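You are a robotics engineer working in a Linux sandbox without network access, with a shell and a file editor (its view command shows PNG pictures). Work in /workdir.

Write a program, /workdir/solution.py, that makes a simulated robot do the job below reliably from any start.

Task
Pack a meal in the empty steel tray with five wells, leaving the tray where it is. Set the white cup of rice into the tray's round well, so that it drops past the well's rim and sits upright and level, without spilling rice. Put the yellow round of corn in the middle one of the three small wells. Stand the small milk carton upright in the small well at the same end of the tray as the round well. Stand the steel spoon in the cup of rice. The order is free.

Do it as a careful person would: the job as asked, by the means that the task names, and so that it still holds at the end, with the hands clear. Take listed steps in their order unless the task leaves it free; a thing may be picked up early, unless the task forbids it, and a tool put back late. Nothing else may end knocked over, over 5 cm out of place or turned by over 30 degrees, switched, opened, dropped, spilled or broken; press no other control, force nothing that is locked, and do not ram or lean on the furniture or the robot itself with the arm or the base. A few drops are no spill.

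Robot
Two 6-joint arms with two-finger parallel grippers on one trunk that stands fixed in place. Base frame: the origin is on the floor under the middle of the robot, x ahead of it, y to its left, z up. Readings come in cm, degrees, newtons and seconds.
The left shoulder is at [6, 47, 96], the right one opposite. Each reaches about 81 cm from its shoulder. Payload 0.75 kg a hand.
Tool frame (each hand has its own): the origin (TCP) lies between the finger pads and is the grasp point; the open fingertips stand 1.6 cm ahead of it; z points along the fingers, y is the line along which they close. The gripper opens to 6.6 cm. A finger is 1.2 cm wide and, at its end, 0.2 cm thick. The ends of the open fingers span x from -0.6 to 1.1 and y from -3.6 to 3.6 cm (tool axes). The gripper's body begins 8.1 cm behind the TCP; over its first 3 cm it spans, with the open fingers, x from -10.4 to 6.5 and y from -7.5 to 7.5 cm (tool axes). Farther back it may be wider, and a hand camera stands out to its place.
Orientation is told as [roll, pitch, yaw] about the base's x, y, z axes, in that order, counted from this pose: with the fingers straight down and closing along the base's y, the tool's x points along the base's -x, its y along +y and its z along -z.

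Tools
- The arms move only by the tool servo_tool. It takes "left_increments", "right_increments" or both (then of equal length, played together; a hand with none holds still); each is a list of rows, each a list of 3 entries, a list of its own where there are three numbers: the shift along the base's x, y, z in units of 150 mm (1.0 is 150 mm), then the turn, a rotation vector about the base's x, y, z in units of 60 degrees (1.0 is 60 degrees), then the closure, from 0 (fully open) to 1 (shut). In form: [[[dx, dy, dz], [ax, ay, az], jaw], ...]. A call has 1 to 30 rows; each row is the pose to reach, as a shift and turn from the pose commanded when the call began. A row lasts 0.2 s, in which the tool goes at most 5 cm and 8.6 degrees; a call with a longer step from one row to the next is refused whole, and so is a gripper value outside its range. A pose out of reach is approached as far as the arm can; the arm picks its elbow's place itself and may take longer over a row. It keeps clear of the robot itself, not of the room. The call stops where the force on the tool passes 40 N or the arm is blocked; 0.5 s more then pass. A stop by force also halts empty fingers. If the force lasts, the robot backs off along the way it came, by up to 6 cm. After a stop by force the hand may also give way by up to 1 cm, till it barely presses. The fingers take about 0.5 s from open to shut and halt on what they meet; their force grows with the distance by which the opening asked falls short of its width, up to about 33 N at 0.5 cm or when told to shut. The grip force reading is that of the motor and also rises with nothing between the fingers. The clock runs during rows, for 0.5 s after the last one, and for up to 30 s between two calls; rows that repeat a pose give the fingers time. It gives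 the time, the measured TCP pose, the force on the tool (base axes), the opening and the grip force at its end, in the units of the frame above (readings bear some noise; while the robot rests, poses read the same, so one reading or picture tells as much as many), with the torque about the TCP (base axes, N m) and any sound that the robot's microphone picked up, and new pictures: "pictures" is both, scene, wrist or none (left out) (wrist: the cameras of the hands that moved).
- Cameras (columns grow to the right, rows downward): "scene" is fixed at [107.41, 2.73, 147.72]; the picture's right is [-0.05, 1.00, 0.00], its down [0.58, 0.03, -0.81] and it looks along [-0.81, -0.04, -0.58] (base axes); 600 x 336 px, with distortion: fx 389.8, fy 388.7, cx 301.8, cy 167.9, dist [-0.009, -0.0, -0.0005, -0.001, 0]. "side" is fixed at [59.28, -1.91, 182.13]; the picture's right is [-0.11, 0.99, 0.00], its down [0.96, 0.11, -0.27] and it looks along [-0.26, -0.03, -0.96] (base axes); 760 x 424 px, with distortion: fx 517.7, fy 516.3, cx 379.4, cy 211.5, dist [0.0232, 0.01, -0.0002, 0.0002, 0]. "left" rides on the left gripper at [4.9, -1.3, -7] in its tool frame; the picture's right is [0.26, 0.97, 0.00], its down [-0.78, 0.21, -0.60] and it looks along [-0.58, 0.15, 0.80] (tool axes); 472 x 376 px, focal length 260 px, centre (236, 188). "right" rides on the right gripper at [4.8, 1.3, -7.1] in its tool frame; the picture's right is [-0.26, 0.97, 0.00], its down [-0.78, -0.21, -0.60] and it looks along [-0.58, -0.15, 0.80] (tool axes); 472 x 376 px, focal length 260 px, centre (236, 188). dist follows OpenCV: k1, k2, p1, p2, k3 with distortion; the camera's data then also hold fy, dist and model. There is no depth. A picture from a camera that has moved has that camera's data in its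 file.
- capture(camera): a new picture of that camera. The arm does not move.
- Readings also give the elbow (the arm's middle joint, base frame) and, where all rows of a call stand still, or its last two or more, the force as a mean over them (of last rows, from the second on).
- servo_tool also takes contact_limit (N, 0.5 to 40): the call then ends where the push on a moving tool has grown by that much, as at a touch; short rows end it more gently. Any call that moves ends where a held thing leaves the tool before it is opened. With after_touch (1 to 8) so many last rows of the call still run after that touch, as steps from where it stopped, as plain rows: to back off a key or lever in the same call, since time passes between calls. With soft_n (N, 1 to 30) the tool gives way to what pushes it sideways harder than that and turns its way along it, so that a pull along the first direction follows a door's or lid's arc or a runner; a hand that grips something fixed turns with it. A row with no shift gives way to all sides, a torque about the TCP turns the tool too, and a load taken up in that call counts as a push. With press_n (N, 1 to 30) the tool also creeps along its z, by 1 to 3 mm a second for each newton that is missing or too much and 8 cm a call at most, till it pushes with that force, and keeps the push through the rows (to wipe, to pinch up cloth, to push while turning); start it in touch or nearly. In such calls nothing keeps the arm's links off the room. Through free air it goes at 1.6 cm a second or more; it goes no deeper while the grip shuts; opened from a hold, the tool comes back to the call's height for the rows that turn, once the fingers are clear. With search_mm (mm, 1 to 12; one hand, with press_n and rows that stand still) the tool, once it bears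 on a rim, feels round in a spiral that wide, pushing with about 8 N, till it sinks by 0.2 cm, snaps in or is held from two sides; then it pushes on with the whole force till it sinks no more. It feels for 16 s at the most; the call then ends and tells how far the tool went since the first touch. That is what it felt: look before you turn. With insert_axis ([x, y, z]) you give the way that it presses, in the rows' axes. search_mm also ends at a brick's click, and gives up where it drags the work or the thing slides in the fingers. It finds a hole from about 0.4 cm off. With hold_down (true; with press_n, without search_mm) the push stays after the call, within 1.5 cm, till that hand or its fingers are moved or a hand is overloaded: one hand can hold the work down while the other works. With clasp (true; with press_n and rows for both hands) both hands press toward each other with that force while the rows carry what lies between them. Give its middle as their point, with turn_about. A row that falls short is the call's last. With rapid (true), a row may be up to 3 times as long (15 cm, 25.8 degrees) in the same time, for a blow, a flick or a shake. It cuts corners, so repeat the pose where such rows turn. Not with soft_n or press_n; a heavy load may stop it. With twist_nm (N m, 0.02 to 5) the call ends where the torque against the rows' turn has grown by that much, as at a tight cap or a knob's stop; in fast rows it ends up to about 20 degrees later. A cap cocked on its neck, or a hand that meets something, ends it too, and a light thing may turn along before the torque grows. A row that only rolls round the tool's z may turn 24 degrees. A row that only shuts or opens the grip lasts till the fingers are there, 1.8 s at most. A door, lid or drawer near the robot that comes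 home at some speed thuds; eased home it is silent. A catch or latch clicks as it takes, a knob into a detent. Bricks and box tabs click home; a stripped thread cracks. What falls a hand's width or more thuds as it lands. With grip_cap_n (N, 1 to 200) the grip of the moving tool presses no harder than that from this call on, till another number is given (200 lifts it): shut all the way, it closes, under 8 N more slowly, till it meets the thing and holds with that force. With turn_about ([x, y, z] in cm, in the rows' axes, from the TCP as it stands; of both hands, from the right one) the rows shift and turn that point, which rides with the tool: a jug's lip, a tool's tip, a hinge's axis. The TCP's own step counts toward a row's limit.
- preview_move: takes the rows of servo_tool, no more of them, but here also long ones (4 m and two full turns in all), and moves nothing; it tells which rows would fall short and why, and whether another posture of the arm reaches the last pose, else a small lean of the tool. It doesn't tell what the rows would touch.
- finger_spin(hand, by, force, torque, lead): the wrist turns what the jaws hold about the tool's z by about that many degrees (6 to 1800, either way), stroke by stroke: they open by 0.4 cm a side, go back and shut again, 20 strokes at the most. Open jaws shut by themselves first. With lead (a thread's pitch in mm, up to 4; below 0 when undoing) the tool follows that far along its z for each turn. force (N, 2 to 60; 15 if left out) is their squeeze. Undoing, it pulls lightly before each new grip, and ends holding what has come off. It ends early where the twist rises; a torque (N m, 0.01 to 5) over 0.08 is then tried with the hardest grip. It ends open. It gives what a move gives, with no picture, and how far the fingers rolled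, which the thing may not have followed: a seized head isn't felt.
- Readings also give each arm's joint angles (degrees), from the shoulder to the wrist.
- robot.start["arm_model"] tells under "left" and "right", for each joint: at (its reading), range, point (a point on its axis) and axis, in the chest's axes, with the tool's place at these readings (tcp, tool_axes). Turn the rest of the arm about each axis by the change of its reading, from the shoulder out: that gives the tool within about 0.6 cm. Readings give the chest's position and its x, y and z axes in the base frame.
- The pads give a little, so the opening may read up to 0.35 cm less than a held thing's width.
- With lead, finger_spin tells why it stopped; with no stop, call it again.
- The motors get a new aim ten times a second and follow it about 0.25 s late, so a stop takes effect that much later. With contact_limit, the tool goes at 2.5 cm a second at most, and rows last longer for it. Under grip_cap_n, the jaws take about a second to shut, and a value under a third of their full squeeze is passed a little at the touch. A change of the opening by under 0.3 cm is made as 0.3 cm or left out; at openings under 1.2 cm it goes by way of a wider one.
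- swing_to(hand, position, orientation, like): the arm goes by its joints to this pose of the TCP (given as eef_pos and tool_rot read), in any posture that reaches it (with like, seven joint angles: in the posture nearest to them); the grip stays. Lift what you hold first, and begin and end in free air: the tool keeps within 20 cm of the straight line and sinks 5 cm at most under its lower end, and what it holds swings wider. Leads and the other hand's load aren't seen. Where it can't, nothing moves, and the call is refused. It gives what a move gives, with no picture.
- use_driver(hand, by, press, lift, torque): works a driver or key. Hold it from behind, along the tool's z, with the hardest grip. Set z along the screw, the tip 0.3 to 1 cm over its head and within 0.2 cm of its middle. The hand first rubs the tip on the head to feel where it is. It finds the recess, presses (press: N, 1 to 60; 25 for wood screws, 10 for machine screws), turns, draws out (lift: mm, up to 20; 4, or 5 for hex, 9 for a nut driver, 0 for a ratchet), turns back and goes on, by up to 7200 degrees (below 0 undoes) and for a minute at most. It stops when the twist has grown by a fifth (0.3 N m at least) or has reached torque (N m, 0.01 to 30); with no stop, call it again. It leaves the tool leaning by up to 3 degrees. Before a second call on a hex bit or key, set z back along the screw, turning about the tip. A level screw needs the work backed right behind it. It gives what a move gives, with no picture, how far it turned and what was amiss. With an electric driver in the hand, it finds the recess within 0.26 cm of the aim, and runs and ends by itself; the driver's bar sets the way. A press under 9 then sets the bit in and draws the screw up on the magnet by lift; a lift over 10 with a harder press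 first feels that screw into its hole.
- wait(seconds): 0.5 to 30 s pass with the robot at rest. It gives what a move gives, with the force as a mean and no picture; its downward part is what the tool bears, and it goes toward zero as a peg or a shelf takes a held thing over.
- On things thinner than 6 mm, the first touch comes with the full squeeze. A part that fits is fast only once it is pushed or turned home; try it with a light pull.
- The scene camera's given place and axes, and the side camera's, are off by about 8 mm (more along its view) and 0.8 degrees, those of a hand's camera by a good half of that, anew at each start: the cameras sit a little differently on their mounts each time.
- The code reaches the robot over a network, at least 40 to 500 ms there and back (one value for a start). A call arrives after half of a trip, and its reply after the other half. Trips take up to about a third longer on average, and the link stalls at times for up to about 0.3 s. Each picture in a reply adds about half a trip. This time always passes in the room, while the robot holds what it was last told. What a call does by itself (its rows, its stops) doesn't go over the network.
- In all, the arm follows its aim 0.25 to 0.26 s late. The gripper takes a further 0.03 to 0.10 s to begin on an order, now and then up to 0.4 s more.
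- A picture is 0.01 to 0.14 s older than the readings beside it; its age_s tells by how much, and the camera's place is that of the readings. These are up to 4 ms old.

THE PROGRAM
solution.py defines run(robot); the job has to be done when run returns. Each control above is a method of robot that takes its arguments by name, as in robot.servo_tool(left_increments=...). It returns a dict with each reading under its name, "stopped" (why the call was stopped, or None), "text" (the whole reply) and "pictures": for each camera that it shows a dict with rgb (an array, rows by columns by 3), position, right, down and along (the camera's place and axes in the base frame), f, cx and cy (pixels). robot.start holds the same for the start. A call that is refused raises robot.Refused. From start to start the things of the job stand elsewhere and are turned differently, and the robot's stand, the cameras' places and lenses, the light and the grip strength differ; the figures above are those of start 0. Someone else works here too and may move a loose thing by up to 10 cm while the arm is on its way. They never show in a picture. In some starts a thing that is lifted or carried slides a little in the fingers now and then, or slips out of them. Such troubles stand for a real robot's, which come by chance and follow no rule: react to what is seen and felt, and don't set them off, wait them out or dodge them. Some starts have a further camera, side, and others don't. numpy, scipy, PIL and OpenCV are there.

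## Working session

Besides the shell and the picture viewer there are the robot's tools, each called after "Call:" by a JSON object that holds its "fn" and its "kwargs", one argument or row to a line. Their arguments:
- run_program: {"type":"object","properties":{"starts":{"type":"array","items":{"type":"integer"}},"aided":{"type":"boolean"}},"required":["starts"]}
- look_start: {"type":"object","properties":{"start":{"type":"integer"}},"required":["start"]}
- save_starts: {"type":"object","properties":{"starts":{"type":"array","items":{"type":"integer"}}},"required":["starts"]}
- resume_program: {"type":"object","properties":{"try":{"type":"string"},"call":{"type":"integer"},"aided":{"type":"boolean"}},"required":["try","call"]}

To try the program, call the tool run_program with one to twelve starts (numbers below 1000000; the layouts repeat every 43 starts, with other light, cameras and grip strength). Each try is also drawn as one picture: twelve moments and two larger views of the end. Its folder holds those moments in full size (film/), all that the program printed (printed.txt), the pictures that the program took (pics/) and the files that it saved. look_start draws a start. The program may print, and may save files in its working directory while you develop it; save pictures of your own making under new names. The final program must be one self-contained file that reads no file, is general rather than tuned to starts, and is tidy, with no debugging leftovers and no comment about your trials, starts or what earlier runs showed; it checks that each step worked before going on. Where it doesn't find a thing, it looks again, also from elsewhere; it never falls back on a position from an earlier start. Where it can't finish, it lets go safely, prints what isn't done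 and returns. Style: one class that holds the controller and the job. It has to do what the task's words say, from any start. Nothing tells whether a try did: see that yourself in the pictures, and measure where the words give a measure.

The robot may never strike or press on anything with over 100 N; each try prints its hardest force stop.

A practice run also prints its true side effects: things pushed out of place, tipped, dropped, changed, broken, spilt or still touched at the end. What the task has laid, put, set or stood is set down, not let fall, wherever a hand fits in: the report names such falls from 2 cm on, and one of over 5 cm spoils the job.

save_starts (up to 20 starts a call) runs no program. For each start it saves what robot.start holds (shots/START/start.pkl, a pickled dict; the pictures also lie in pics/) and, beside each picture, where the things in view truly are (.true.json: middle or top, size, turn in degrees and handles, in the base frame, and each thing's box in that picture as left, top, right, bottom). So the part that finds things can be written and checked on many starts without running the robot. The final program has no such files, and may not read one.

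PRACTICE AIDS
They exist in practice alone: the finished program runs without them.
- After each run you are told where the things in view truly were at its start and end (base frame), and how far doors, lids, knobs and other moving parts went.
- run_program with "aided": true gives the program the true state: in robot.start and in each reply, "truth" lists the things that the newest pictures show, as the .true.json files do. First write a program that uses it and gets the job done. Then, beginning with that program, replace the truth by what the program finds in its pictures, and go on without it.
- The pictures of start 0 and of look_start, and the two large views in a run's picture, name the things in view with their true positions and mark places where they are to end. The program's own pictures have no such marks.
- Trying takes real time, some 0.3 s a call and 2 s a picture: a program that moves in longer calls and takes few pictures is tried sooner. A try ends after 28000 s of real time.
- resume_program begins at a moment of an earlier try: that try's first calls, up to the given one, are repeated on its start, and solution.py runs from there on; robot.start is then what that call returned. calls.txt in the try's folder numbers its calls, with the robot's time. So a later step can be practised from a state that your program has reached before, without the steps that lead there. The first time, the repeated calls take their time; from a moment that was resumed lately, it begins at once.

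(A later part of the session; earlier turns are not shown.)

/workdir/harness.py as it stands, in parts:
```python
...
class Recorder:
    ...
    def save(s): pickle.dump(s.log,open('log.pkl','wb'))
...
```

```bash
cd /workdir; cat src/7_act.py
```

```text
    # ------------------------------------------------------------ picking

    def adjust(self, plan):
        """Looks at the thing that is to be picked, and moves the planned grip along with it."""
        name, before = plan.name, self.poses[plan.name]
        views = [self.take_view(plan.hand)]
        pose, likeness = self.fit_thing(name, before, views, CLOSE_UP)
        rival, rival_likeness = self.search(name, views, cells_near(before, 11))
        self.log("rival", name, rival, rival_likeness)
        # A thing that is found at its place again and again is given the benefit of the doubt.
        benefit = 0.03 * self.tries[name]
        if rival_likeness > likeness + benefit and norm(rival[:3, 3] - pose[:3, 3]) > 0.8:
            likeness = 0.0
        if not self.believe(name, (pose, likeness), max(CONFIRMED + 0.03 - benefit, 0.15)):
            raise Setback(f"the {name} is no longer where it was")
        plan.pick = pose @ inverse(before) @ plan.pick

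    def sink(self, hand, goal, tries, within):
        if not self.creep(hand, goal, tries, within):
            raise Setback(f"the {hand} hand came down on something")

    def pick(self, plan):
        hand, name, grip = plan.hand, plan.name, GRIP[plan.name]
        self.park(other_hand(hand))
        self.failed_picks[name].append(plan.pick)
        self.travel(hand, backed(plan.pick, LOOK_DISTANCE))
        self.adjust(plan)
        self.grip(hand, min(grip.approach + 1.5, OPENING))
        self.sink(hand, backed(plan.pick, 4), 2, 0.4)
        self.adjust(plan)
        self.grip(hand, grip.approach)
        self.sink(hand, backed(plan.pick, 2), 2, 0.25)
        if name == "spoon":
            self.creep(hand, lifted(plan.pick, 0.7), 3, 0.2)
            self.touch_down(hand, DOWN, 4.5)
        else:
            self.sink(hand, plan.pick, 3, 0.15)
        self.log("at grip", name, step_between(plan.pick, self.tool(hand)))
        self.grip(hand, 0, grip.force)
        self.log("shut", name, self.width(hand), self.readings[f"{hand}_grasp_force"])
        rest = self.poses.pop(name)
        self.held[hand] = name, inverse(self.tool(hand)) @ rest
        self.check_grip(hand)
        self.rise(hand)
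        self.look_at_load(hand)
        self.failed_picks[name].pop()
        self.put_back_if_slid(hand, rest)
        self.bring_inward(hand)

    def put_back_if_slid(self, hand, rest):
        """A thing that hangs by its very top is set straight down, to be taken anew."""
        name, in_hand = self.held[hand]
        pose = self.tool(hand) @ in_hand
        hold = (inverse(in_hand) @ shift(*FINGERTIP))[2, 3]
        if hold > HIGHEST_HOLD.get(name, np.inf) and angle_from_up(pose[:3, 2]) < 12 and self.tries[name] < 5:
            back = shift(*(rest - pose)[:3, 3]) @ self.tool(hand)
            self.lower(Record(hand=hand, spot=rest, put=back, early=0))
            raise Setback(f"the {name} has slid to the fingertips")

    def bring_inward(self, hand):
        """Takes a load away from the counter's front edge while it is still low."""
        name, in_hand = self.held[hand]
        steps = block(np.arange(10), np.arange(-10, 11, 2), [0])
        tools = shift(*steps.T) @ self.tool(hand)
        below = carry(tools @ in_hand, hull_points(name)) * (1, 1, 0) + (0, 0, COUNTER + 1)
        to_edge = below[..., 0].min(1) - self.station[0] - COUNTER_FRONT
        to_things = self.distance(below, ("counter",)).min(1)
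        merit = np.minimum(np.minimum(to_edge, to_things + 2), 8) - 0.2 * norm(steps)
        merit[(self.room(hand, tools) < 2.5) | (joints_for(hand, tools)[1] < 1.5)] = -np.inf
        best = merit.argmax()
        self.log("inward", name, steps[best], to_edge[0], to_edge[best], to_things[best])
        if to_edge[0] < 5 and steps[best, 0] > 1:
            self.travel(hand, tools[best], 2.0)

    def holds(self, hand):
        return hand in self.held and GRIP[self.held[hand][0]].least < self.width(hand) < GRIP[self.held[hand][0]].most

    def check_grip(self, hand):
        if not self.holds(hand):
            raise Setback(f"the {self.held[hand][0]} is not in the {hand} hand")

    def fit_load(self, name, tool, pose, views):
        """The pose of a held thing that may have slid or swung in the fingers, and its likeness."""
        pinch = tool @ shift(*PINCH)
        # The cup swings down about its rolled lip, the other things about the line of the grip.
        axis = np.cross(pose[:3, 2], pose[:3, 3] - pinch[:3, 3]) if name == "cup" else pinch[:3, 1]
        grip = GRIP[name]
        changes = [np.zeros(6), *((*sink * DOWN, 0, 0, 0) for sink in grip.sinks),
                   *((0, 0, 0, *swing * axis / norm(axis)) for swing in grip.swings)]
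        best = pose, 0.0
        for change in changes:
            rest = inverse(pinch) @ stepped(pinch, change) @ inverse(pinch) @ pose
            spread = 100 * step_between(pinch @ rest, pinch @ pose_of(np.diag(grip.slide) / 100) @ rest)
            fitted, likeness = self.fit_thing(name, pinch @ rest, views, spread)
            best = likeliest([best, (fitted, likeness - any(change) * (0.15 if name == "spoon" else 0.08))])
            if best[1] > 0.5:
                break
        return best

    def look_at_load(self, hand):
        """Sees how the held thing lies in the fingers now."""
        self.check_grip(hand)
        views = self.fixed_views() + [self.take_view(hand)]
        name, in_hand = self.held[hand]
        if name == "spoon" and "cup" in self.poses:
            # The edges of the cup and of the rice behind it would pass for the spoon's.
            for view in views:
                cover(view, carry(self.poses["cup"], hull_points("cup")), 2)
        tool = self.tool(hand)
        pose, likeness = self.fit_load(name, tool, tool @ in_hand, views)
        if likeness > CONFIRMED:
            self.held[hand] = name, inverse(tool) @ pose
        self.log("load", name, tool @ self.held[hand][1], likeness, step_between(in_hand, self.held[hand][1]), self.width(hand))

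    # ------------------------------------------------------------ putting

    def hover(self, hand, spot):
        """Brings the load over its goal, and returns the plan that fits what is seen from there."""
        plan = self.plan_put(hand, spot)
        height = LIFT + 2 * (plan.name == "spoon")
        for _ in range(3):
            if plan.margin <= 0:
                break
            self.travel(hand, self.above(hand, plan.put, height), 2.0)
            self.look_at_load(hand)
            plan = self.plan_put(hand, spot, 12 * TURN_COST)
            self.log("put plan", plan.name, plan)
            over = self.above(hand, plan.put, height)
            missing = step_between(self.tool(hand), over)
            if plan.margin > 0 and norm(missing[:3]) < 4 and norm(missing[3:]) < 25:
                self.creep(hand, over)
                return plan
        raise Setback(f"the {plan.name} can't be set down as it is held")

    def lower(self, plan):
        """Sets the load down from over its goal, and lets go."""
        hand, (name, in_hand) = plan.hand, self.held[plan.hand]
        lowest = 0.5 * (plan.early == 0)
        for height, tries in ((5, 3), (2.5, 2), (lowest, 5 if plan.early else 3)):
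            if not self.creep(hand, lifted(plan.put, height), tries, 0.25):
                break
        self.check_grip(hand)
        if plan.early == 0 and name == "spoon":
            self.touch_down(hand, (plan.put @ in_hand)[:3, 0], 2)
        elif plan.early == 0:
            self.touch_down(hand, DOWN, 3)
        self.log("at put", name, step_between(plan.put, self.tool(hand)), self.readings[f"{hand}_force"][2])
        if self.tool(hand)[2, 3] - plan.put[2, 3] + plan.early > 2.2:
            raise Setback(f"the {name} doesn't go down into its place")
        self.let_go(hand, plan.spot)

    def let_go(self, hand, spot):
        """Opens the fingers, no wider than need be till they are clear, and takes the hand away."""
        name, in_hand = self.held.pop(hand)
        pose = self.tool(hand) @ in_hand
        in_cup = name == "spoon" and spot is None
        floor = COUNTER + TRAY_FLOOR * (spot is None)
        self.poses[name] = pose if in_cup else standing(*pose[:2, 3], yaw_of(pose), floor)
        self.unchecked = hand, name
        self.grip(hand, self.width(hand) + GRIP[name].release)
        self.loosen_tray()
        if in_cup:
            self.creep(hand, withdrawn(self.tool(hand)))
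        else:
            self.rise(hand)
        self.grip(hand, OPENING)

    # ------------------------------------------------------------ checking

    def in_place(self, name):
        """Whether the thing was last seen as the job wants it."""
        if name not in self.poses:
            return False
        pose = self.poses[name]
        if name == "spoon":
            if not self.in_place("cup"):
                return False
            tip = carry(pose, np.array([(SPOON_END, 0, 0.6)]))[0] - self.poses["cup"][:3, 3]
            return norm(tip[:2]) < CUP_INSIDE and tip[2] < 3.5 and angle_from_up(-pose[:3, 0]) < 55
        if name == "corn":
            middle = carry(inverse(self.well(name)) @ pose, np.array([(0, 0, CORN_HEIGHT / 2)]))[0]
            return abs(middle[:2]).max() < 2.5 and middle[2] < 3.6
        foot = (inverse(self.well(name)) @ pose)[:3, 3]
        return abs(foot[:2]).max() < 2.8 and foot[2] < 1.2 and angle_from_up(pose[:3, 2]) < 9

    def rim_break(self, view):
        """By what share the brightness of the cup's plain rim is broken at most, as by a handle across it."""
        ring = carry(self.poses["cup"], oval_edge(0, 0, CUP_HEIGHT, 4.75, 4.75, 0.1)[:, :3])
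        pixels = project(view, ring)[0]
        brightness = sample(view.rgb.mean(2), pixels)
        usual = median_filter(brightness, 51, mode="wrap")
        clear = minimum_filter((sample(view.free, pixels) > 0.9) & self.unhidden(view, ring, "cup"), 9, mode="wrap")
        return (clear * abs(brightness - usual) / (usual + 0.05)).max()

    def fit_standing_spoon(self, views):
        """Finds where the spoon's handle crosses the cup's plain white rim, and fits the spoon there."""
        cup = self.poses["cup"]
        azimuth, lean, roll, depth = grid(np.arange(0, 360, 3), np.arange(12, 52, 4), (0, 180), (0.5, 1.3))
        foot = CUP_INSIDE - (CUP_HEIGHT - depth) * np.tan(np.radians(lean))
        poses = (shift(*cup[:3, 3]) @ spin("z", azimuth) @ shift(foot, 0, depth)
                 @ spin("y", 90 + lean) @ spin("x", roll) @ shift(-SPOON_END, 0, -0.5))
        handle = SPOON_EDGES[~first_part("spoon", SPOON_EDGES)]
        mouth = carry(cup, oval_edge(0, 0, CUP_HEIGHT, CUP_FLANGE - 0.3, CUP_FLANGE - 0.3)[:, :3])
        support = sum(edge_support(cropped(view, mouth), poses, handle, 0.2)[0].sum(1) for view in views)
        pose, likeness = likeliest(self.fit_thing("spoon", poses[k], views, (0.3, 0.3, 0.4, 3, 3, 8))
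                                   for k in np.argsort(-support)[:6])
        return pose, likeness * np.interp(max(map(self.rim_break, views)), (0.1, 0.3), (0.5, 1.5))

    def fit_settled(self, name, views):
        """Fits a thing as it should have come to rest, or tilted if that is much likelier."""
        if name == "spoon" and self.in_place(name):
            return self.fit_standing_spoon(views)
        level, tilted = (self.fit_thing(name, self.poses[name], views, spread) for spread in (CLOSE_UP, LOOSE))
        return tilted if tilted[1] > level[1] + 0.08 else level

    def inspect(self, hand, name):
        """Looks at what was just set down, and at whatever else should be in its place by now."""
        names = [each for each in THINGS if each == name or self.in_place(each)]
        points = np.vstack([carry(self.poses[each], hull_points(each)) for each in names])
        views = self.look_from(hand, points, 29, DOWN) + self.fixed_views()
        for each in names:
            self.believe(each, self.fit_settled(each, views), CONFIRMED)
        self.unchecked = None

    # ------------------------------------------------------------ the job

    def log(self, *what):
        pass

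    def recover(self):
        """After a setback: clears the hands of what is around them, and notes what may have moved."""
        for hand in HANDS:
            if hand in self.held and not self.holds(hand):
                name, in_hand = self.held.pop(hand)
                pose = self.tool(hand) @ in_hand
                self.last_seen[name] = standing(*pose[:2, 3], yaw_of(pose))
                self.grip(hand, min(self.width(hand) + 1.6, GRIP[name].approach))
            if hand not in self.parked:
                self.rise(hand, float(np.clip(COUNTER + 18 - self.tool(hand)[2, 3], 1, LIFT + 2)))
                if hand not in self.held:
                    self.grip(hand, OPENING)
        self.loosen_tray()

    def unload(self, hand):
        """Sets down what a setback left in the hand: by turns in its place and on the counter."""
        name = self.held[hand][0]
        self.tries[name] += 1
        spots = [None] if self.tries[name] % 2 == 0 and self.tries[name] < MOST_TRIES else []
        spots += self.free_spots(name, 8)
        spot = next((spot for spot in spots if self.plan_put(hand, spot).margin > 0), spots[-1])
        self.lower(self.hover(hand, spot))

    def step(self):
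        """Takes the job one move further. Tells whether there was anything left to do."""
        todo = [name for name in THINGS if not self.in_place(name) and self.tries[name] < MOST_TRIES]
        lost = [name for name in todo if name not in self.poses]
        if todo == ["spoon"] and not self.in_place("cup"):
            todo = []
        if self.held:
            self.unload(*self.held)
        elif self.unchecked:
            self.inspect(*self.unchecked)
        elif lost:
            self.locate(lost[0])
        elif todo:
            plan = self.choose_plan([name for name in todo if name != "spoon"] or todo)
            self.log("plan", plan.name, plan)
            self.tries[plan.name] += 1
            self.pick(plan)
            self.lower(self.hover(plan.hand, plan.spot))
        else:
            return False
        return True

    def leave(self, hand):
        """Parks the hand. What it may still hold is first lowered till it bears on something."""
        if hand in self.held:
            for _ in range(4):
                self.touch_down(hand, DOWN, 5)
            self.let_go(hand, self.tool(hand))
        self.park(hand)

    def pack(self):
        troubles = (Setback, self.robot.Refused)
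        for _ in range(MOST_STEPS):
            try:
                if not self.step():
                    break
            except troubles as trouble:
                print(f"Setback: {trouble}.")
                with suppress(*troubles):
                    self.recover()
        for hand in HANDS:
            with suppress(*troubles):
                self.leave(hand)
        missing = [name for name in THINGS if not self.in_place(name)]
        print(f"Not done: the {', the '.join(missing)}." if missing else "The meal is packed.")


def run(robot):
    MealPacker(robot).pack()
```

```bash
cd /workdir; ls runs | tail -15; ls runs/033_start173 runs/033_start173/film; grep -n "at put\|Setback\|plan " runs/033_start173/out.txt | cut -c1-220
```

```text
032_start200
032_start202
032_start204
033_start173
033_start175
033_start176
033_start177
033_start179
033_start183
033_start184
033_start185
033_start186
033_start190
033_start199
033_start204
runs/033_start173:
calls.txt
film
film.png
log.pkl
looks.pkl
out.txt
pics
printed.txt
solution.py

runs/033_start173/film:
00_0s.png
01_26s.png
02_52s.png
03_103s.png
04_122s.png
05_146s.png
06_175s.png
07_215s.png
08_249s.png
09_304s.png
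10_352s.png
11_402s.png
5:[27 t61] plan corn left m1.00 pick[47.15 26.66 88.79] t15 put[49.59 10.61 89.64] t15 e0.6 
15:[45 t108] put plan corn left m0.98 pick[49.25 11.   96.12] t11 put[49.38 10.55 89.32] t12 e0.0 
16:[51 t120] at put corn [ 0.14  0.06 -0.19 -0.01 -0.49  0.03] 7.30
18:[58 t129] plan cup right m1.00 pick[ 49.84 -18.94  91.13] t25 put[46.17 -0.08 91.44] t25 e0 
27:Setback: the cup can't be set down as it is held.
29:[77 t166] put plan cup right m1.00 pick[ 40.71 -18.63  96.66] t23 put[ 40.56 -18.3   90.17] t27 e0 RELAY
30:[85 t182] at put cup [-0.05  0.08  1.18  0.37  0.28 -0.55] 8.70
33:[92 t192] plan cup right m1.00 pick[ 40.07 -17.97  91.74] t25 put[45.95  0.01 91.44] t25 e0 
43:[114 t226] put plan cup right m1.00 pick[45.62 -1.13 99.87] t21 put[45.81 -0.6  91.9 ] t21 e0 
44:[122 t240] at put cup [ 0.03 -0.06  0.69  0.38  0.03 -0.26] 8.80
47:[129 t249] plan carton left m1.00 pick[38.35 23.52 92.96] t0 put[40.82 10.83 93.25] t0 e0 
57:[147 t285] put plan carton left m1.00 pick[40.44 11.3  99.85] t2 put[40.82 10.86 92.74] t1 e0 
58:[157 t304] at put carton [ 0.   -0.14 -0.19 -0.48 -0.37 -0.  ] 3.20
62:[164 t313] plan spoon right m1.00 pick[31.94 -4.49 86.37] t30 put[35.56  1.49 96.85] t80 e0.0 
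72:[185 t364] put plan spoon right m1.00 pick[ 45.81   1.43 106.3 ] t40 put[45.56  1.85 96.71] t38 e0.0 
73:[195 t382] at put spoon [-0.53 -0.43 -2.12  0.44 -0.53  0.06] 2.90
```

```bash
cd /workdir; cat src/4_control.py
```

```text
# ---------------------------------------------------------------- the robot and the job

class Setback(Exception):
    """A step did not work out; the job goes on from a fresh look."""


# Unknowns of the calibration, six to a block, with the spread that each has at first.
UNKNOWNS = {"tray": (2, 2, 0.01, 0.01, 0.01, 3),
            "scene": (1, 1, 1, 0.7, 0.7, 0.7), "side": (1, 1, 1, 0.7, 0.7, 0.7),
            **{(hand, "joints"): (1.1, 1.1, 1.1, 2, 2.5, 2) for hand in HANDS},
            **{(hand, "mount"): (0.4, 0.4, 0.4, 0.4, 0.4, 0.4) for hand in HANDS},
            **{(name, "play"): (0.1, 0.1, 0.1, 0.2, 0.2, 0.2) for name in HANDS},
            **{(name, "play"): (0.1, 0.1, 0.1, 0.05, 0.05, 0.05) for name in ("scene", "side")}}
BLOCK = {key: slice(6 * i, 6 * i + 6) for i, key in enumerate(UNKNOWNS)}
SPREAD = np.concatenate(list(UNKNOWNS.values()))

COLOURS = {"corn": "yellow", "carton": "blue", "cup": "white", "spoon": "plain"}
# Shares of a thing that show its colour, and the factors that these put on its likeness.
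# The carton's blue foot may be shaded or turned away, so it counts for little.
COLOUR_FACTOR = {"corn": ((0, 0.5), (0, 1)), "carton": ((0, 0.5), (0.85, 1)),
                 "cup": ((0.5, 0.78), (0.4, 1)), "spoon": ((0.45, 0.65), (0.5, 1))}
VIVID = ("corn", "carton")
WELL_OF = {"corn": "middle", "cup": "round", "carton": "corner"}

# How far a thing may be from a guess of its pose, as spreads of shift and turn.
ON_COUNTER = (0.6, 0.6, 0.05, 0.1, 0.1, 5)
CLOSE_UP = (0.7, 0.7, 0.25, 0.3, 0.3, 5)
LOOSE = (0.8, 0.8, 0.5, 5, 5, 6)
# Likenesses from which a thing is taken as seen: where it was expected, and anywhere.
CONFIRMED, FOUND = 0.28, 0.38

# How each thing is held: the opening on the way there, the squeeze, the usual width and the
# widths that tell of a sound grip, how much wider the fingers go to let go, how far it may
# slide and turn in them (tool axes), and the larger sinks and swings that are looked for.
GRIP = {"corn": Record(approach=OPENING, force=5, width=4.8, least=4.0, most=5.2, release=0.7,
                       slide=(0.3, 0.1, 0.3, 1, 3, 1), sinks=(1,), swings=()),
        "cup": Record(approach=4.6, force=25, width=1.5, least=0.8, most=2.3, release=1.6,
                      slide=(0.4, 0.3, 0.5, 4, 5, 4), sinks=(), swings=(15, 30, 45, 60)),
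        "carton": Record(approach=OPENING, force=10, width=4.0, least=2.7, most=4.4, release=1.6,
                         slide=(0.3, 0.1, 0.3, 1, 3, 1), sinks=(1, 2), swings=(-15, 15, -30, 30, -50, 50)),
        "spoon": Record(approach=2.8, force=25, width=1.1, least=0.45, most=1.7, release=1.8,
                        slide=(0.5, 0.1, 0.3, 1, 3.5, 2), sinks=(1.5,), swings=(-18, 18, -36, 36))}
CUP_PINCH = 4.5                         # from the cup's axis
HIGHEST_HOLD = {"corn": 3.1, "cup": 6.35, "carton": 8.7}        # of the fingertips over a thing's base
PARKED = {hand: shift(27, -33 * MIRROR[hand], 114) @ pointing(50 * MIRROR[hand], 0) for hand in HANDS}
LOOK_DISTANCE = 10.0
LIFT = 7.0
SPOON_LEAN, SPOON_FOOT = 20.0, 0.8
TURN_COST = 0.0005                      # to a plan's score, for each degree that the hand turns
BLOCKED = 18.0                          # N upward on a sinking tool, more than friction makes
MOST_TRIES = 9                          # for each thing
MOST_STEPS = 70


class MealPacker:
    def __init__(self, robot):
        self.robot = robot
        self.readings = dict(robot.start)
        pictures = robot.start["pictures"]
        self.fixed_cameras = [name for name in ("scene", "side") if name in pictures]
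        self.mount = {h: inverse(self.read_pose(h)) @ camera_pose(pictures[h]) for h in HANDS}
        self.blank_view = {h: make_view(h, pictures[h]) for h in HANDS}      # in the tool frame
        for hand, view in self.blank_view.items():
            view.pose = self.mount[hand]
            for side in (-1, 1):
                cover(view, finger_points(OPENING, side), 10)
        self.aim = {h: self.read_pose(h) for h in HANDS}
        self.closure = {h: 1 - self.width(h) / OPENING for h in HANDS}
        self.state = np.zeros(len(SPREAD))
        self.covariance = np.diag(SPREAD ** 2)
        self.tray_found_at = None
        self.usual_tray_fit = 0.0   # in the fixed cameras
        self.station = None         # the near corner of the cup sealer's foot
        self.poses = {}             # where the things are, as far as that is known
        self.last_seen = {}         # where the things were that have to be found again
        self.parked = set()
        self.held = {}              # hand: (name, the thing's pose in the tool frame)
        self.unchecked = None       # (hand, name) from letting go till the result is seen
        self.surveys = 0
        self.tries = dict.fromkeys(THINGS, 0)
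        self.failed_picks = {name: [] for name in THINGS}       # tool poses

    # ------------------------------------------------------------ readings

    def read_pose(self, hand):
        roll, pitch, yaw = self.readings[f"{hand}_tool_rot"]
        return (shift(*self.readings[f"{hand}_eef_pos"])
                @ spin("z", yaw) @ spin("y", pitch) @ spin("x", roll) @ POINTING_DOWN)

    def joints(self, hand):
        return np.delete(np.array(self.readings[f"{hand}_joint angles"], float), 2)

    def width(self, hand):
        return self.readings[f"{hand}_grip_width"]

    def corrected(self, hand, read, joints, state):
        """Where a tool truly is that reads this pose at these joint angles."""
        true = forward(hand, joints + state[..., BLOCK[hand, "joints"]])[2]
        return stepped(true @ inverse(forward(hand, joints)[2]) @ read, state[..., BLOCK[hand, "play"]])

    def tool(self, hand):
        return self.corrected(hand, self.read_pose(hand), self.joints(hand), self.state)

    # ------------------------------------------------------------ calibration

    def tray_pose(self, state):
        return stepped(self.tray_found_at, state[..., BLOCK["tray"]])

    def view_tool(self, view, state):
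        return self.corrected(view.name, view.given @ inverse(self.mount[view.name]), view.joints, state)

    def view_pose(self, view, state):
        if view.name not in HANDS:
            return stepped(view.given, state[..., BLOCK[view.name]] + state[..., BLOCK[view.name, "play"]])
        error = shift(*FINGERTIP) @ pose_of(state[..., BLOCK[view.name, "mount"]]) @ shift(*-FINGERTIP)
        return self.view_tool(view, state) @ error @ self.mount[view.name]

    def forget(self, key):
        part = BLOCK[key]
        self.state[part] = 0
        self.covariance[part] = self.covariance[:, part] = 0
        self.covariance[part, part] = np.diag(SPREAD[part] ** 2)

    def loosen_tray(self):
        """Allows for a nudge that the tray may have had."""
        self.covariance[BLOCK["tray"], BLOCK["tray"]] += np.diag(np.square((0.2, 0.2, 0, 0, 0, 0.6)))

    def calibrate(self, view, edge, pose_at, least):
        """Kalman update from a thing of known pose in the view; tells how well its edges fit."""
        states = self.state + 0.01 * np.vstack([np.zeros(len(SPREAD)), np.eye(len(SPREAD))])
        cameras, things = self.view_pose(view, states), pose_at(states)
        view.pose, pose = cameras[0], things[0]
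        slope = step_between(pose, view.pose @ inverse(cameras[1:]) @ things[1:]).T / 0.01
        spread = slope @ self.covariance @ slope.T + 1e-6 * np.eye(6)
        size = np.sqrt(np.linalg.eigvalsh(spread[:3, :3])[-1])
        slack = np.clip(size / 4, 0.1, 0.5)
        steps = scatter(2 * spread, 4000 if size > 0.8 else 600)
        support, in_sight = np.mean(edge_support(view, stepped(pose, steps), edge[::2], slack), -1)
        if in_sight[0] < (0.35 if size > 0.8 else 0.15):
            return 0.0
        fits = [fit_edges([(view, edge)], pose, spread, (slack, slack / 2, 0.06, 0.04), steps[k])
                for k in np.argsort(-support)[:5 if size > 0.8 else 2]]
        support, in_sight = np.mean(edge_support(view, stepped(pose, np.array([f[0] for f in fits])), edge, 0.08), -1)
        step, left = fits[support.argmax()]
        quality = support.max() / max(in_sight[support.argmax()], 0.1)
        if quality > least and surprise(step, spread) < 36:
            gain = self.covariance @ slope.T @ np.linalg.inv(spread)
            self.state = self.state + gain @ step
            self.covariance = self.covariance - gain @ (spread - left) @ gain.T
            view.pose = self.view_pose(view, self.state)
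        return quality

    def place_view(self, view, fingers=False):
        """Sets the view's camera pose, as well as the open fingers and the tray in it allow."""
        self.forget((view.name, "play"))
        free = view.free
        if fingers and view.name in HANDS:
            view.free = np.ones_like(free)
            self.calibrate(view, finger_edges(OPENING), lambda states: self.view_tool(view, states), 0.4)
        if self.tray_found_at is not None:
            view.free = free.copy()
            loads = [(name, self.tool(hand) @ in_hand) for hand, (name, in_hand) in self.held.items()]
            for name, pose in loads + list(self.poses.items()):
                if name in ("cup", "carton"):
                    cover(view, carry(pose, hull_points(name)), 2)
            # From high above, the counter's glare can wash out the tray's outline.
            edge = WELL_EDGES if view.name == "side" else TRAY_EDGES
            view.tray_fit = self.calibrate(view, edge, self.tray_pose, 0.3)
            self.poses["tray"] = self.tray_pose(self.state)
        view.free = free

    def recalibrate(self, views):
        """Goes over the views once more, from the arms' present estimate and with none of its certainty."""
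        for name in self.fixed_cameras:
            self.forget(name)
        estimate, self.covariance = self.state.copy(), np.diag(SPREAD ** 2)
        for view in views:
            self.place_view(view, True)
        self.state = self.state - self.covariance @ (estimate / SPREAD ** 2)
        for view in views:
            self.place_view(view)

    def take_view(self, name, fingers=False):
        view = make_view(name, self.robot.capture(camera=name)["pictures"][name])
        if name in HANDS:
            view.joints = self.joints(name)
        view.pose = self.view_pose(view, self.state)
        self.cover_robot(view)
        self.place_view(view, fingers)
        return view

    def cover_robot(self, view):
        for hand in HANDS:
            tool = self.tool(hand)
            for side in (-1, 1):
                cover(view, carry(tool, finger_points(self.width(hand), side)), 4)
            if hand != view.name:
                for part in HAND_PARTS:
                    cover(view, carry(tool, part), 5)
                elbow, wrist, _ = forward(hand, self.joints(hand))
                cube = block(*[(-3.5, 3.5)] * 3)
                for a, b in ((SHOULDER[hand], elbow[:3, 3]), (elbow[:3, 3], wrist[:3, 3])):
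                    cover(view, np.vstack([a + cube, b + cube]), 3)

    # ------------------------------------------------------------ free room

    @contextmanager
    def supposing(self, name, pose):
        """Has a thing at another pose, or off the map if that is None, for the time of a with block."""
        actual = self.poses
        self.poses = {key: value for key, value in {**actual, name: pose}.items() if value is not None}
        yield
        self.poses = actual

    def distance(self, points, skip=()):
        """From points to the nearest of the counter, its fixtures and the things on it."""
        flat = points.reshape(-1, 3)
        nearest = np.full(len(flat), 99.0) if "counter" in skip else flat[:, 2] - COUNTER
        for low, high in () if self.station is None else FIXTURES + self.station:
            near = np.flatnonzero(((flat > low - 9) & (flat < high + 9)).all(1))
            nearest[near] = np.minimum(nearest[near], box_distance(flat[near], low, high))
        for name, pose in {**self.last_seen, **self.poses}.items():
            if name not in skip:
                near = np.flatnonzero(abs(flat - pose[:3, 3]).max(1) < (26 if name == "tray" else 16))
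                nearest[near] = np.minimum(nearest[near], distance_to(name, carry(inverse(pose), flat[near])))
        return nearest.reshape(points.shape[:-1])

    def body_room(self, hand, tools):
        """Room around the gripper's body and the forearm, with the other hand parked."""
        elbow, wrist, _ = forward(hand, joints_for(hand, tools)[0])
        arm = elbow[:, None, :3, 3] + np.linspace(0.4, 1, 5)[:, None] * (wrist - elbow)[:, None, :3, 3]
        points = np.concatenate([carry(tools, np.vstack(HAND_PARTS)), arm], 1)
        to_other = box_distance(carry(inverse(PARKED[other_hand(hand)]), points), (-12, -9, -26), (8, 9, 3))
        room = np.minimum(self.distance(points), to_other)
        room[:, -arm.shape[1]:] -= 4.5
        return room.min(1)

    def finger_room(self, tools, width, skip=()):
        points = np.vstack([finger_points(width, side) for side in (-1, 1)])
        return self.distance(carry(tools, points), skip).min(1)

    def room(self, hand, tools):
        """Room around the hand as it is now, with what it holds."""
        room = np.minimum(self.body_room(hand, tools), self.finger_room(tools, self.width(hand)))
        if hand in self.held:
            name, in_hand = self.held[hand]
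            room = np.minimum(room, self.distance(carry(tools @ in_hand, hull_points(name))).min(1))
        return room

    # ------------------------------------------------------------ motion

    def servo(self, hand, aims, **options):
        """Plays the aims as rows. Tells why the robot stopped short, if it did."""
        for first in range(0, len(aims), 25):
            part = aims[first:first + 25]
            rows = [[(s[:3] / 15).tolist(), (s[3:] / 60).tolist(), self.closure[hand]]
                    for s in step_between(self.aim[hand], part)]
            reply = self.robot.servo_tool(**{f"{hand}_increments": rows}, **options)
            self.readings.update(reply)
            if reply["stopped"] or "out of reach" in reply["text"]:
                self.aim[hand] = self.read_pose(hand)
                return reply["stopped"] or "fell short of its aim"
            self.aim[hand] = part[-1]
        return None

    def play(self, hand, path, pace):
        """Follows a finely sampled path, as far as the arm can, at up to pace cm a row."""
        path = forward(hand, np.minimum(joints_for(hand, self.within_reach(hand, path))[0], JOINTS_END))[2]
        for _ in range(3):
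            stop = self.servo(hand, paced(path, pace))
            if not stop:
                return
            self.log("stop", hand, stop[:90], self.joints(hand))
            # Only in a stretched arm can the joints' friction alone read as a force that stops it.
            if "force" not in stop or self.joints(hand)[2] > 62:
                break
            nearest = norm(step_between(self.aim[hand], path) * (1, 1, 1, 0.3, 0.3, 0.3)).argmin()
            path = np.concatenate([self.aim[hand][None], path[nearest:]])
        raise Setback(f"the {hand} arm {stop.split(';')[0]}")

    def route(self, hand, start, goal, level):
        """Tool poses from start to goal over what is in the way. level: only turn about the vertical."""
        def leg(a, b, count):
            share = np.linspace(0, 1, count)[:, None]
            if level:
                tools = stepped(a, share * step_between(a, b))
            else:
                qa, qb = joints_for(hand, a)[0], joints_for(hand, b)[0]
                tools = forward(hand, qa + share * (qb - qa))[2]
            tools[:, :3, 3] = wrist_point(a) + share * (wrist_point(b) - wrist_point(a)) + HAND * tools[:, :3, 2]
            return tools

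        best, best_score = None, -np.inf
        for k, height in enumerate([0] + list(max(start[2, 3], goal[2, 3]) + np.array([0, 2, 4, 7, 10, 15, 21]))):
            a, b = (self.above(hand, end, height - end[2, 3]) if height > end[2, 3] else end for end in (start, goal))
            path = np.concatenate([leg(start, a, 8), leg(a, b, 50), leg(b, goal, 8)])
            room = self.room(hand, path)
            ends = min(room[0], room[-1], 1.0)
            score = min(room[8:-8].min(), 3.0) + 2 * min(room.min() - ends, 0) - 0.05 * k
            score += min(joints_for(hand, path)[1].min() + 1, 0)
            if score > best_score:
                best, best_score = path, score
        return best, best_score

    def travel(self, hand, goal, pace=3.5):
        """A long move through free air; it ends within a centimetre or two of the goal."""
        self.forget((hand, "play"))
        self.parked.discard(hand)
        level = hand in self.held and self.held[hand][0] != "spoon"
        path, score = self.route(hand, self.tool(hand), goal, level)
        if score < 0.3:
            raise Setback(f"no free way for the {hand} arm")
        path = forward(hand, joints_for(hand, path)[0] - self.state[BLOCK[hand, "joints"]])[2]
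        # The soft joints leave the tool low after a rise and high after a descent.
        share = np.linspace(0, 1, len(path))[:, None]
        lead = np.maximum(1 - 6 * share, 0) * step_between(path[0], self.aim[hand])
        lead[:, 2] += np.interp(share[:, 0], (0, 0.1, 0.85, 1), (0, 1.2, 1.2, 0))
        self.play(hand, stepped(path, lead), pace)
        lead = step_between(self.read_pose(hand), self.aim[hand])
        self.aim[hand] = stepped(self.read_pose(hand), np.clip(lead, (-1, -1, -2.5, -4, -4, -4), (1, 1, 3, 4, 4, 4)))

    def within_reach(self, hand, tools, spare=0.3):
        """Draws tool poses in, at their own height, till the arm has this much reach to spare."""
        x, y, z = np.moveaxis(wrist_point(tools) - SHOULDER[hand], -1, 0)
        excess = np.maximum(1 - np.sqrt(np.maximum((REACH - spare) ** 2 - z * z, 1)) / np.hypot(x, y), 0)
        return shift(-x * excess, -y * excess) @ tools

    def creep(self, hand, goal, tries=1, within=0.15):
        """A short straight move by what is missing to the goal, made again while it falls short.

        Tells whether the way was free: False where the tool has come down on something.
        """
        for attempt in range(tries):
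            missing = step_between(self.tool(hand), goal)
            if attempt and max(norm(missing[:3]), norm(missing[3:]) / 12) < within * max(1, attempt - 1):
                break
            self.play(hand, stepped(self.aim[hand], np.linspace(0, 1, 12)[:, None] * missing), 1.5)
            if self.readings[f"{hand}_force"][2] > BLOCKED:
                return False
        return True

    def touch_down(self, hand, direction, seconds):
        """Lets the tool sink along a direction till it, or what it holds, bears lightly on something."""
        before = self.read_pose(hand)
        stop = self.servo(hand, np.array([self.aim[hand]] * round(seconds / 0.2)),
                          press_n=3, insert_axis=direction.tolist())
        if not stop:
            self.aim[hand] = stepped(self.aim[hand], step_between(before, self.read_pose(hand)))

    def grip(self, hand, opening, force=200):
        self.closure[hand] = float(np.clip(1 - opening / OPENING, 0, 1))
        for _ in range(3):
            if not self.servo(hand, np.array([self.aim[hand]] * 3), grip_cap_n=force):
                break

    def rise(self, hand, height=LIFT + 2):
        self.creep(hand, self.above(hand, self.tool(hand), height))

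    def above(self, hand, tools, height=LIFT):
        """Poses above these, drawn in toward the shoulder where the arm is too short for them."""
        return self.within_reach(hand, lifted(tools, height), 1.9)

    def vantage(self, hand, points, distance, direction):
        """A free tool pose whose camera sees the points from about that far, along about that direction."""
        tools = pointing(*grid(np.arange(-180, 180, 15), (-20, -10, 0, 15, 30, 45), np.arange(-180, 180, 30)))
        sight = tools[:, :3, :3] @ self.mount[hand][:3, :3] @ (0, -0.25, 0.97)
        tools[:, :3, 3] = points.mean(0) - distance * sight - tools[:, :3, :3] @ self.mount[hand][:3, 3]
        joints, spare = joints_for(hand, tools)
        blank = self.blank_view[hand]
        seen = sample(blank.free, project(blank, carry(inverse(tools), points))[0]).mean(1)
        score = (sight @ direction / norm(direction) + 0.7 * seen + 0.02 * np.minimum(spare, 5)
                 - 0.0003 * abs(joints - self.joints(hand)).sum(1))
        order = [k for k in np.argsort(-score) if spare[k] > 2.5 and sight[k, 2] < -0.45][:60]
        if order:
            for tool in tools[order][self.room(hand, tools[order]) > 3][:5]:
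                if self.route(hand, self.tool(hand), tool, False)[1] > 0.5:
                    return tool
        return None

    def park(self, hand):
        if hand not in self.parked:
            self.travel(hand, PARKED[hand])
            self.parked.add(hand)
```

View /workdir/runs/033_start173/film/11_402s.png

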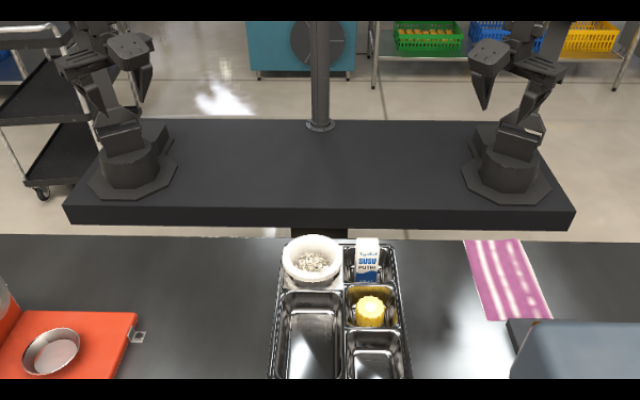

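```bash
cd /workdir; grep -h "at put spoon" runs/03[0-3]_*/out.txt | cut -c1-120; ls runs/033_start173/pics | tail -5
```

```text
[149 t331] at put spoon [ 0.1   0.11 -0.04 -0.11 -1.08  0.57] 8.10
[154 t305] at put spoon [-0.08 -0.21  0.01  0.18 -0.29  0.09] 6.20
[170 t331] at put spoon [-0.3  -0.81 -1.62  0.79 -0.48 -0.33] 1.00
[151 t313] at put spoon [-0.21 -0.06 -0.38  0.06 -0.44 -0.55] 8.00
[172 t330] at put spoon [ 0.1   0.2   0.03 -0.02 -0.56  0.55] 8.20
[224 t429] at put spoon [ 0.21 -0.05 -0.25  0.39 -0.68 -0.17] 7.10
[142 t289] at put spoon [ 0.08  0.2   0.01 -0.15 -0.61  0.25] 8.20
[177 t377] at put spoon [ 0.19  0.21 -0.43 -0.53 -0.56  0.47] 7.00
[167 t330] at put spoon [ 0.17 -0.17 -0.2  -0.84  0.08  0.49] 6.50
[173 t374] at put spoon [ 0.15  0.2  -0.22 -0.34 -0.64  0.53] 8.50
[149 t312] at put spoon [-0.02 -0.05  0.27 -0.1  -0.43 -0.1 ] 8.50
[172 t373] at put spoon [ 0.18  0.24 -0.45  0.86  0.4  -0.09] 8.40
[187 t326] at put spoon [-0.2   0.25 -0.68  0.36 -0.51 -0.16] 8.00
[156 t353] at put spoon [ 0.26  0.16  0.04 -0.08 -1.2  -0.03] 9.20
[155 t319] at put spoon [ 0.1   0.02 -0.02 -0.13 -0.9   0.25] 9.40
[156 t320] at put spoon [ 0.22  0.01 -0.21  0.37 -0.54 -0.04] 7.50
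[189 t340] at put spoon [-0.34 -0.24 -0.27  0.19  0.15  0.  ] 7.00
[191 t350] at put spoon [-0.14 -0.03 -0.02  0.06 -0.28 -0.13] 5.20
[163 t322] at put spoon [ 0.18 -0.05 -0.27  0.14 -0.68 -0.55] 8.10
[176 t337] at put spoon [-0.08 -0.15 -0.56  0.26 -0.14 -0.13] 7.10
[168 t363] at put spoon [ 0.29  0.1  -0.57  0.67  0.25 -0.04] 8.40
[199 t407] at put spoon [ 0.04  0.07  0.13 -0.63 -0.12  0.14] 8.20
[189 t385] at put spoon [-0.09 -0.17 -0.18  0.19 -0.18 -0.01] 4.20
[189 t424] at put spoon [ 0.16  0.19 -0.38  0.89 -0.06 -0.45] 8.00
[167 t326] at put spoon [-0.07 -0.07 -0.57  0.36 -0.3  -0.25] 6.90
[158 t370] at put spoon [ 0.27  0.08  0.11  0.09 -0.86 -0.24] 7.00
[184 t395] at put spoon [-0.4  -0.32 -1.1   0.01 -0.26 -0.04] 6.50
[166 t324] at put spoon [-0.16 -0.1  -0.39 -0.07 -0.52 -0.23] 7.60
[160 t365] at put spoon [-0.22  0.29 -1.08 -0.39 -0.87  0.47] 5.10
[159 t367] at put spoon [-0.35 -0.04 -0.48  0.36 -0.29 -0.17] 6.70
[191 t379] at put spoon [ 0.12  0.14 -0.06 -0.16 -0.56  0.42] 8.30
[198 t342] at put spoon [ 0.13  0.23 -0.2  -0.74 -0.83  0.72] 7.50
[197 t394] at put spoon [ 0.16 -0.1  -0.29 -0.28 -0.76  0.42] 7.70
[160 t312] at put spoon [ 0.29 -0.14 -0.74  0.33 -0.63 -0.21] 7.00
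[241 t563] at put spoon [-0.34 -0.   -0.27 -0.24 -0.21  0.24] 5.50
[195 t382] at put spoon [-0.53 -0.43 -2.12  0.44 -0.53  0.06] 2.90
[198 t370] at put spoon [ 0.25  0.16 -0.28 -0.12 -0.47  0.28] 7.00
[161 t319] at put spoon [-0.23  0.23 -0.26  0.37 -0.19  0.12] 6.60
[226 t480] at put spoon [-0.07 -0.31 -0.62  0.19 -0.04  0.75] 6.30
[188 t399] at put spoon [-0.05 -0.18 -0.21  0.17 -0.01 -0.08] 6.80
[160 t322] at put spoon [-0.16  0.05 -0.1   0.29 -0.1  -0.03] 7.10
[164 t318] at put spoon [ 0.27  0.1  -0.39  0.16 -1.13  0.42] 7.30
[169 t320] at put spoon [-0.17 -0.04 -0.1   0.03 -0.17 -0.2 ] 6.70
[165 t386] at put spoon [-0.04 -0.14 -0.16 -0.13 -0.09 -0.  ] 5.80
[195 t359] at put spoon [-0.18 -0.2  -0.52  0.08 -0.24  0.19] 5.60
[162 t369] at put spoon [ 0.08  0.07  0.04 -0.26 -0.36  0.27] 9.60
[168 t382] at put spoon [-0.03 -0.13 -0.64  0.13  0.05 -0.27] 6.20
229_right.png
230_scene.json
230_scene.png
231_side.json
231_side.png
```

```bash
cd /workdir; python -c "
from PIL import Image
a=Image.open('runs/033_start173/pics/229_right.png'); b=Image.open('runs/033_start173/pics/231_side.png')
print(a.size,b.size)
a=a.resize((a.width*2,a.height*2),Image.LANCZOS)
a.save('v/a.png')
"; tail -3 runs/033_start173/printed.txt
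```

```text
(472, 376) (760, 424)
```

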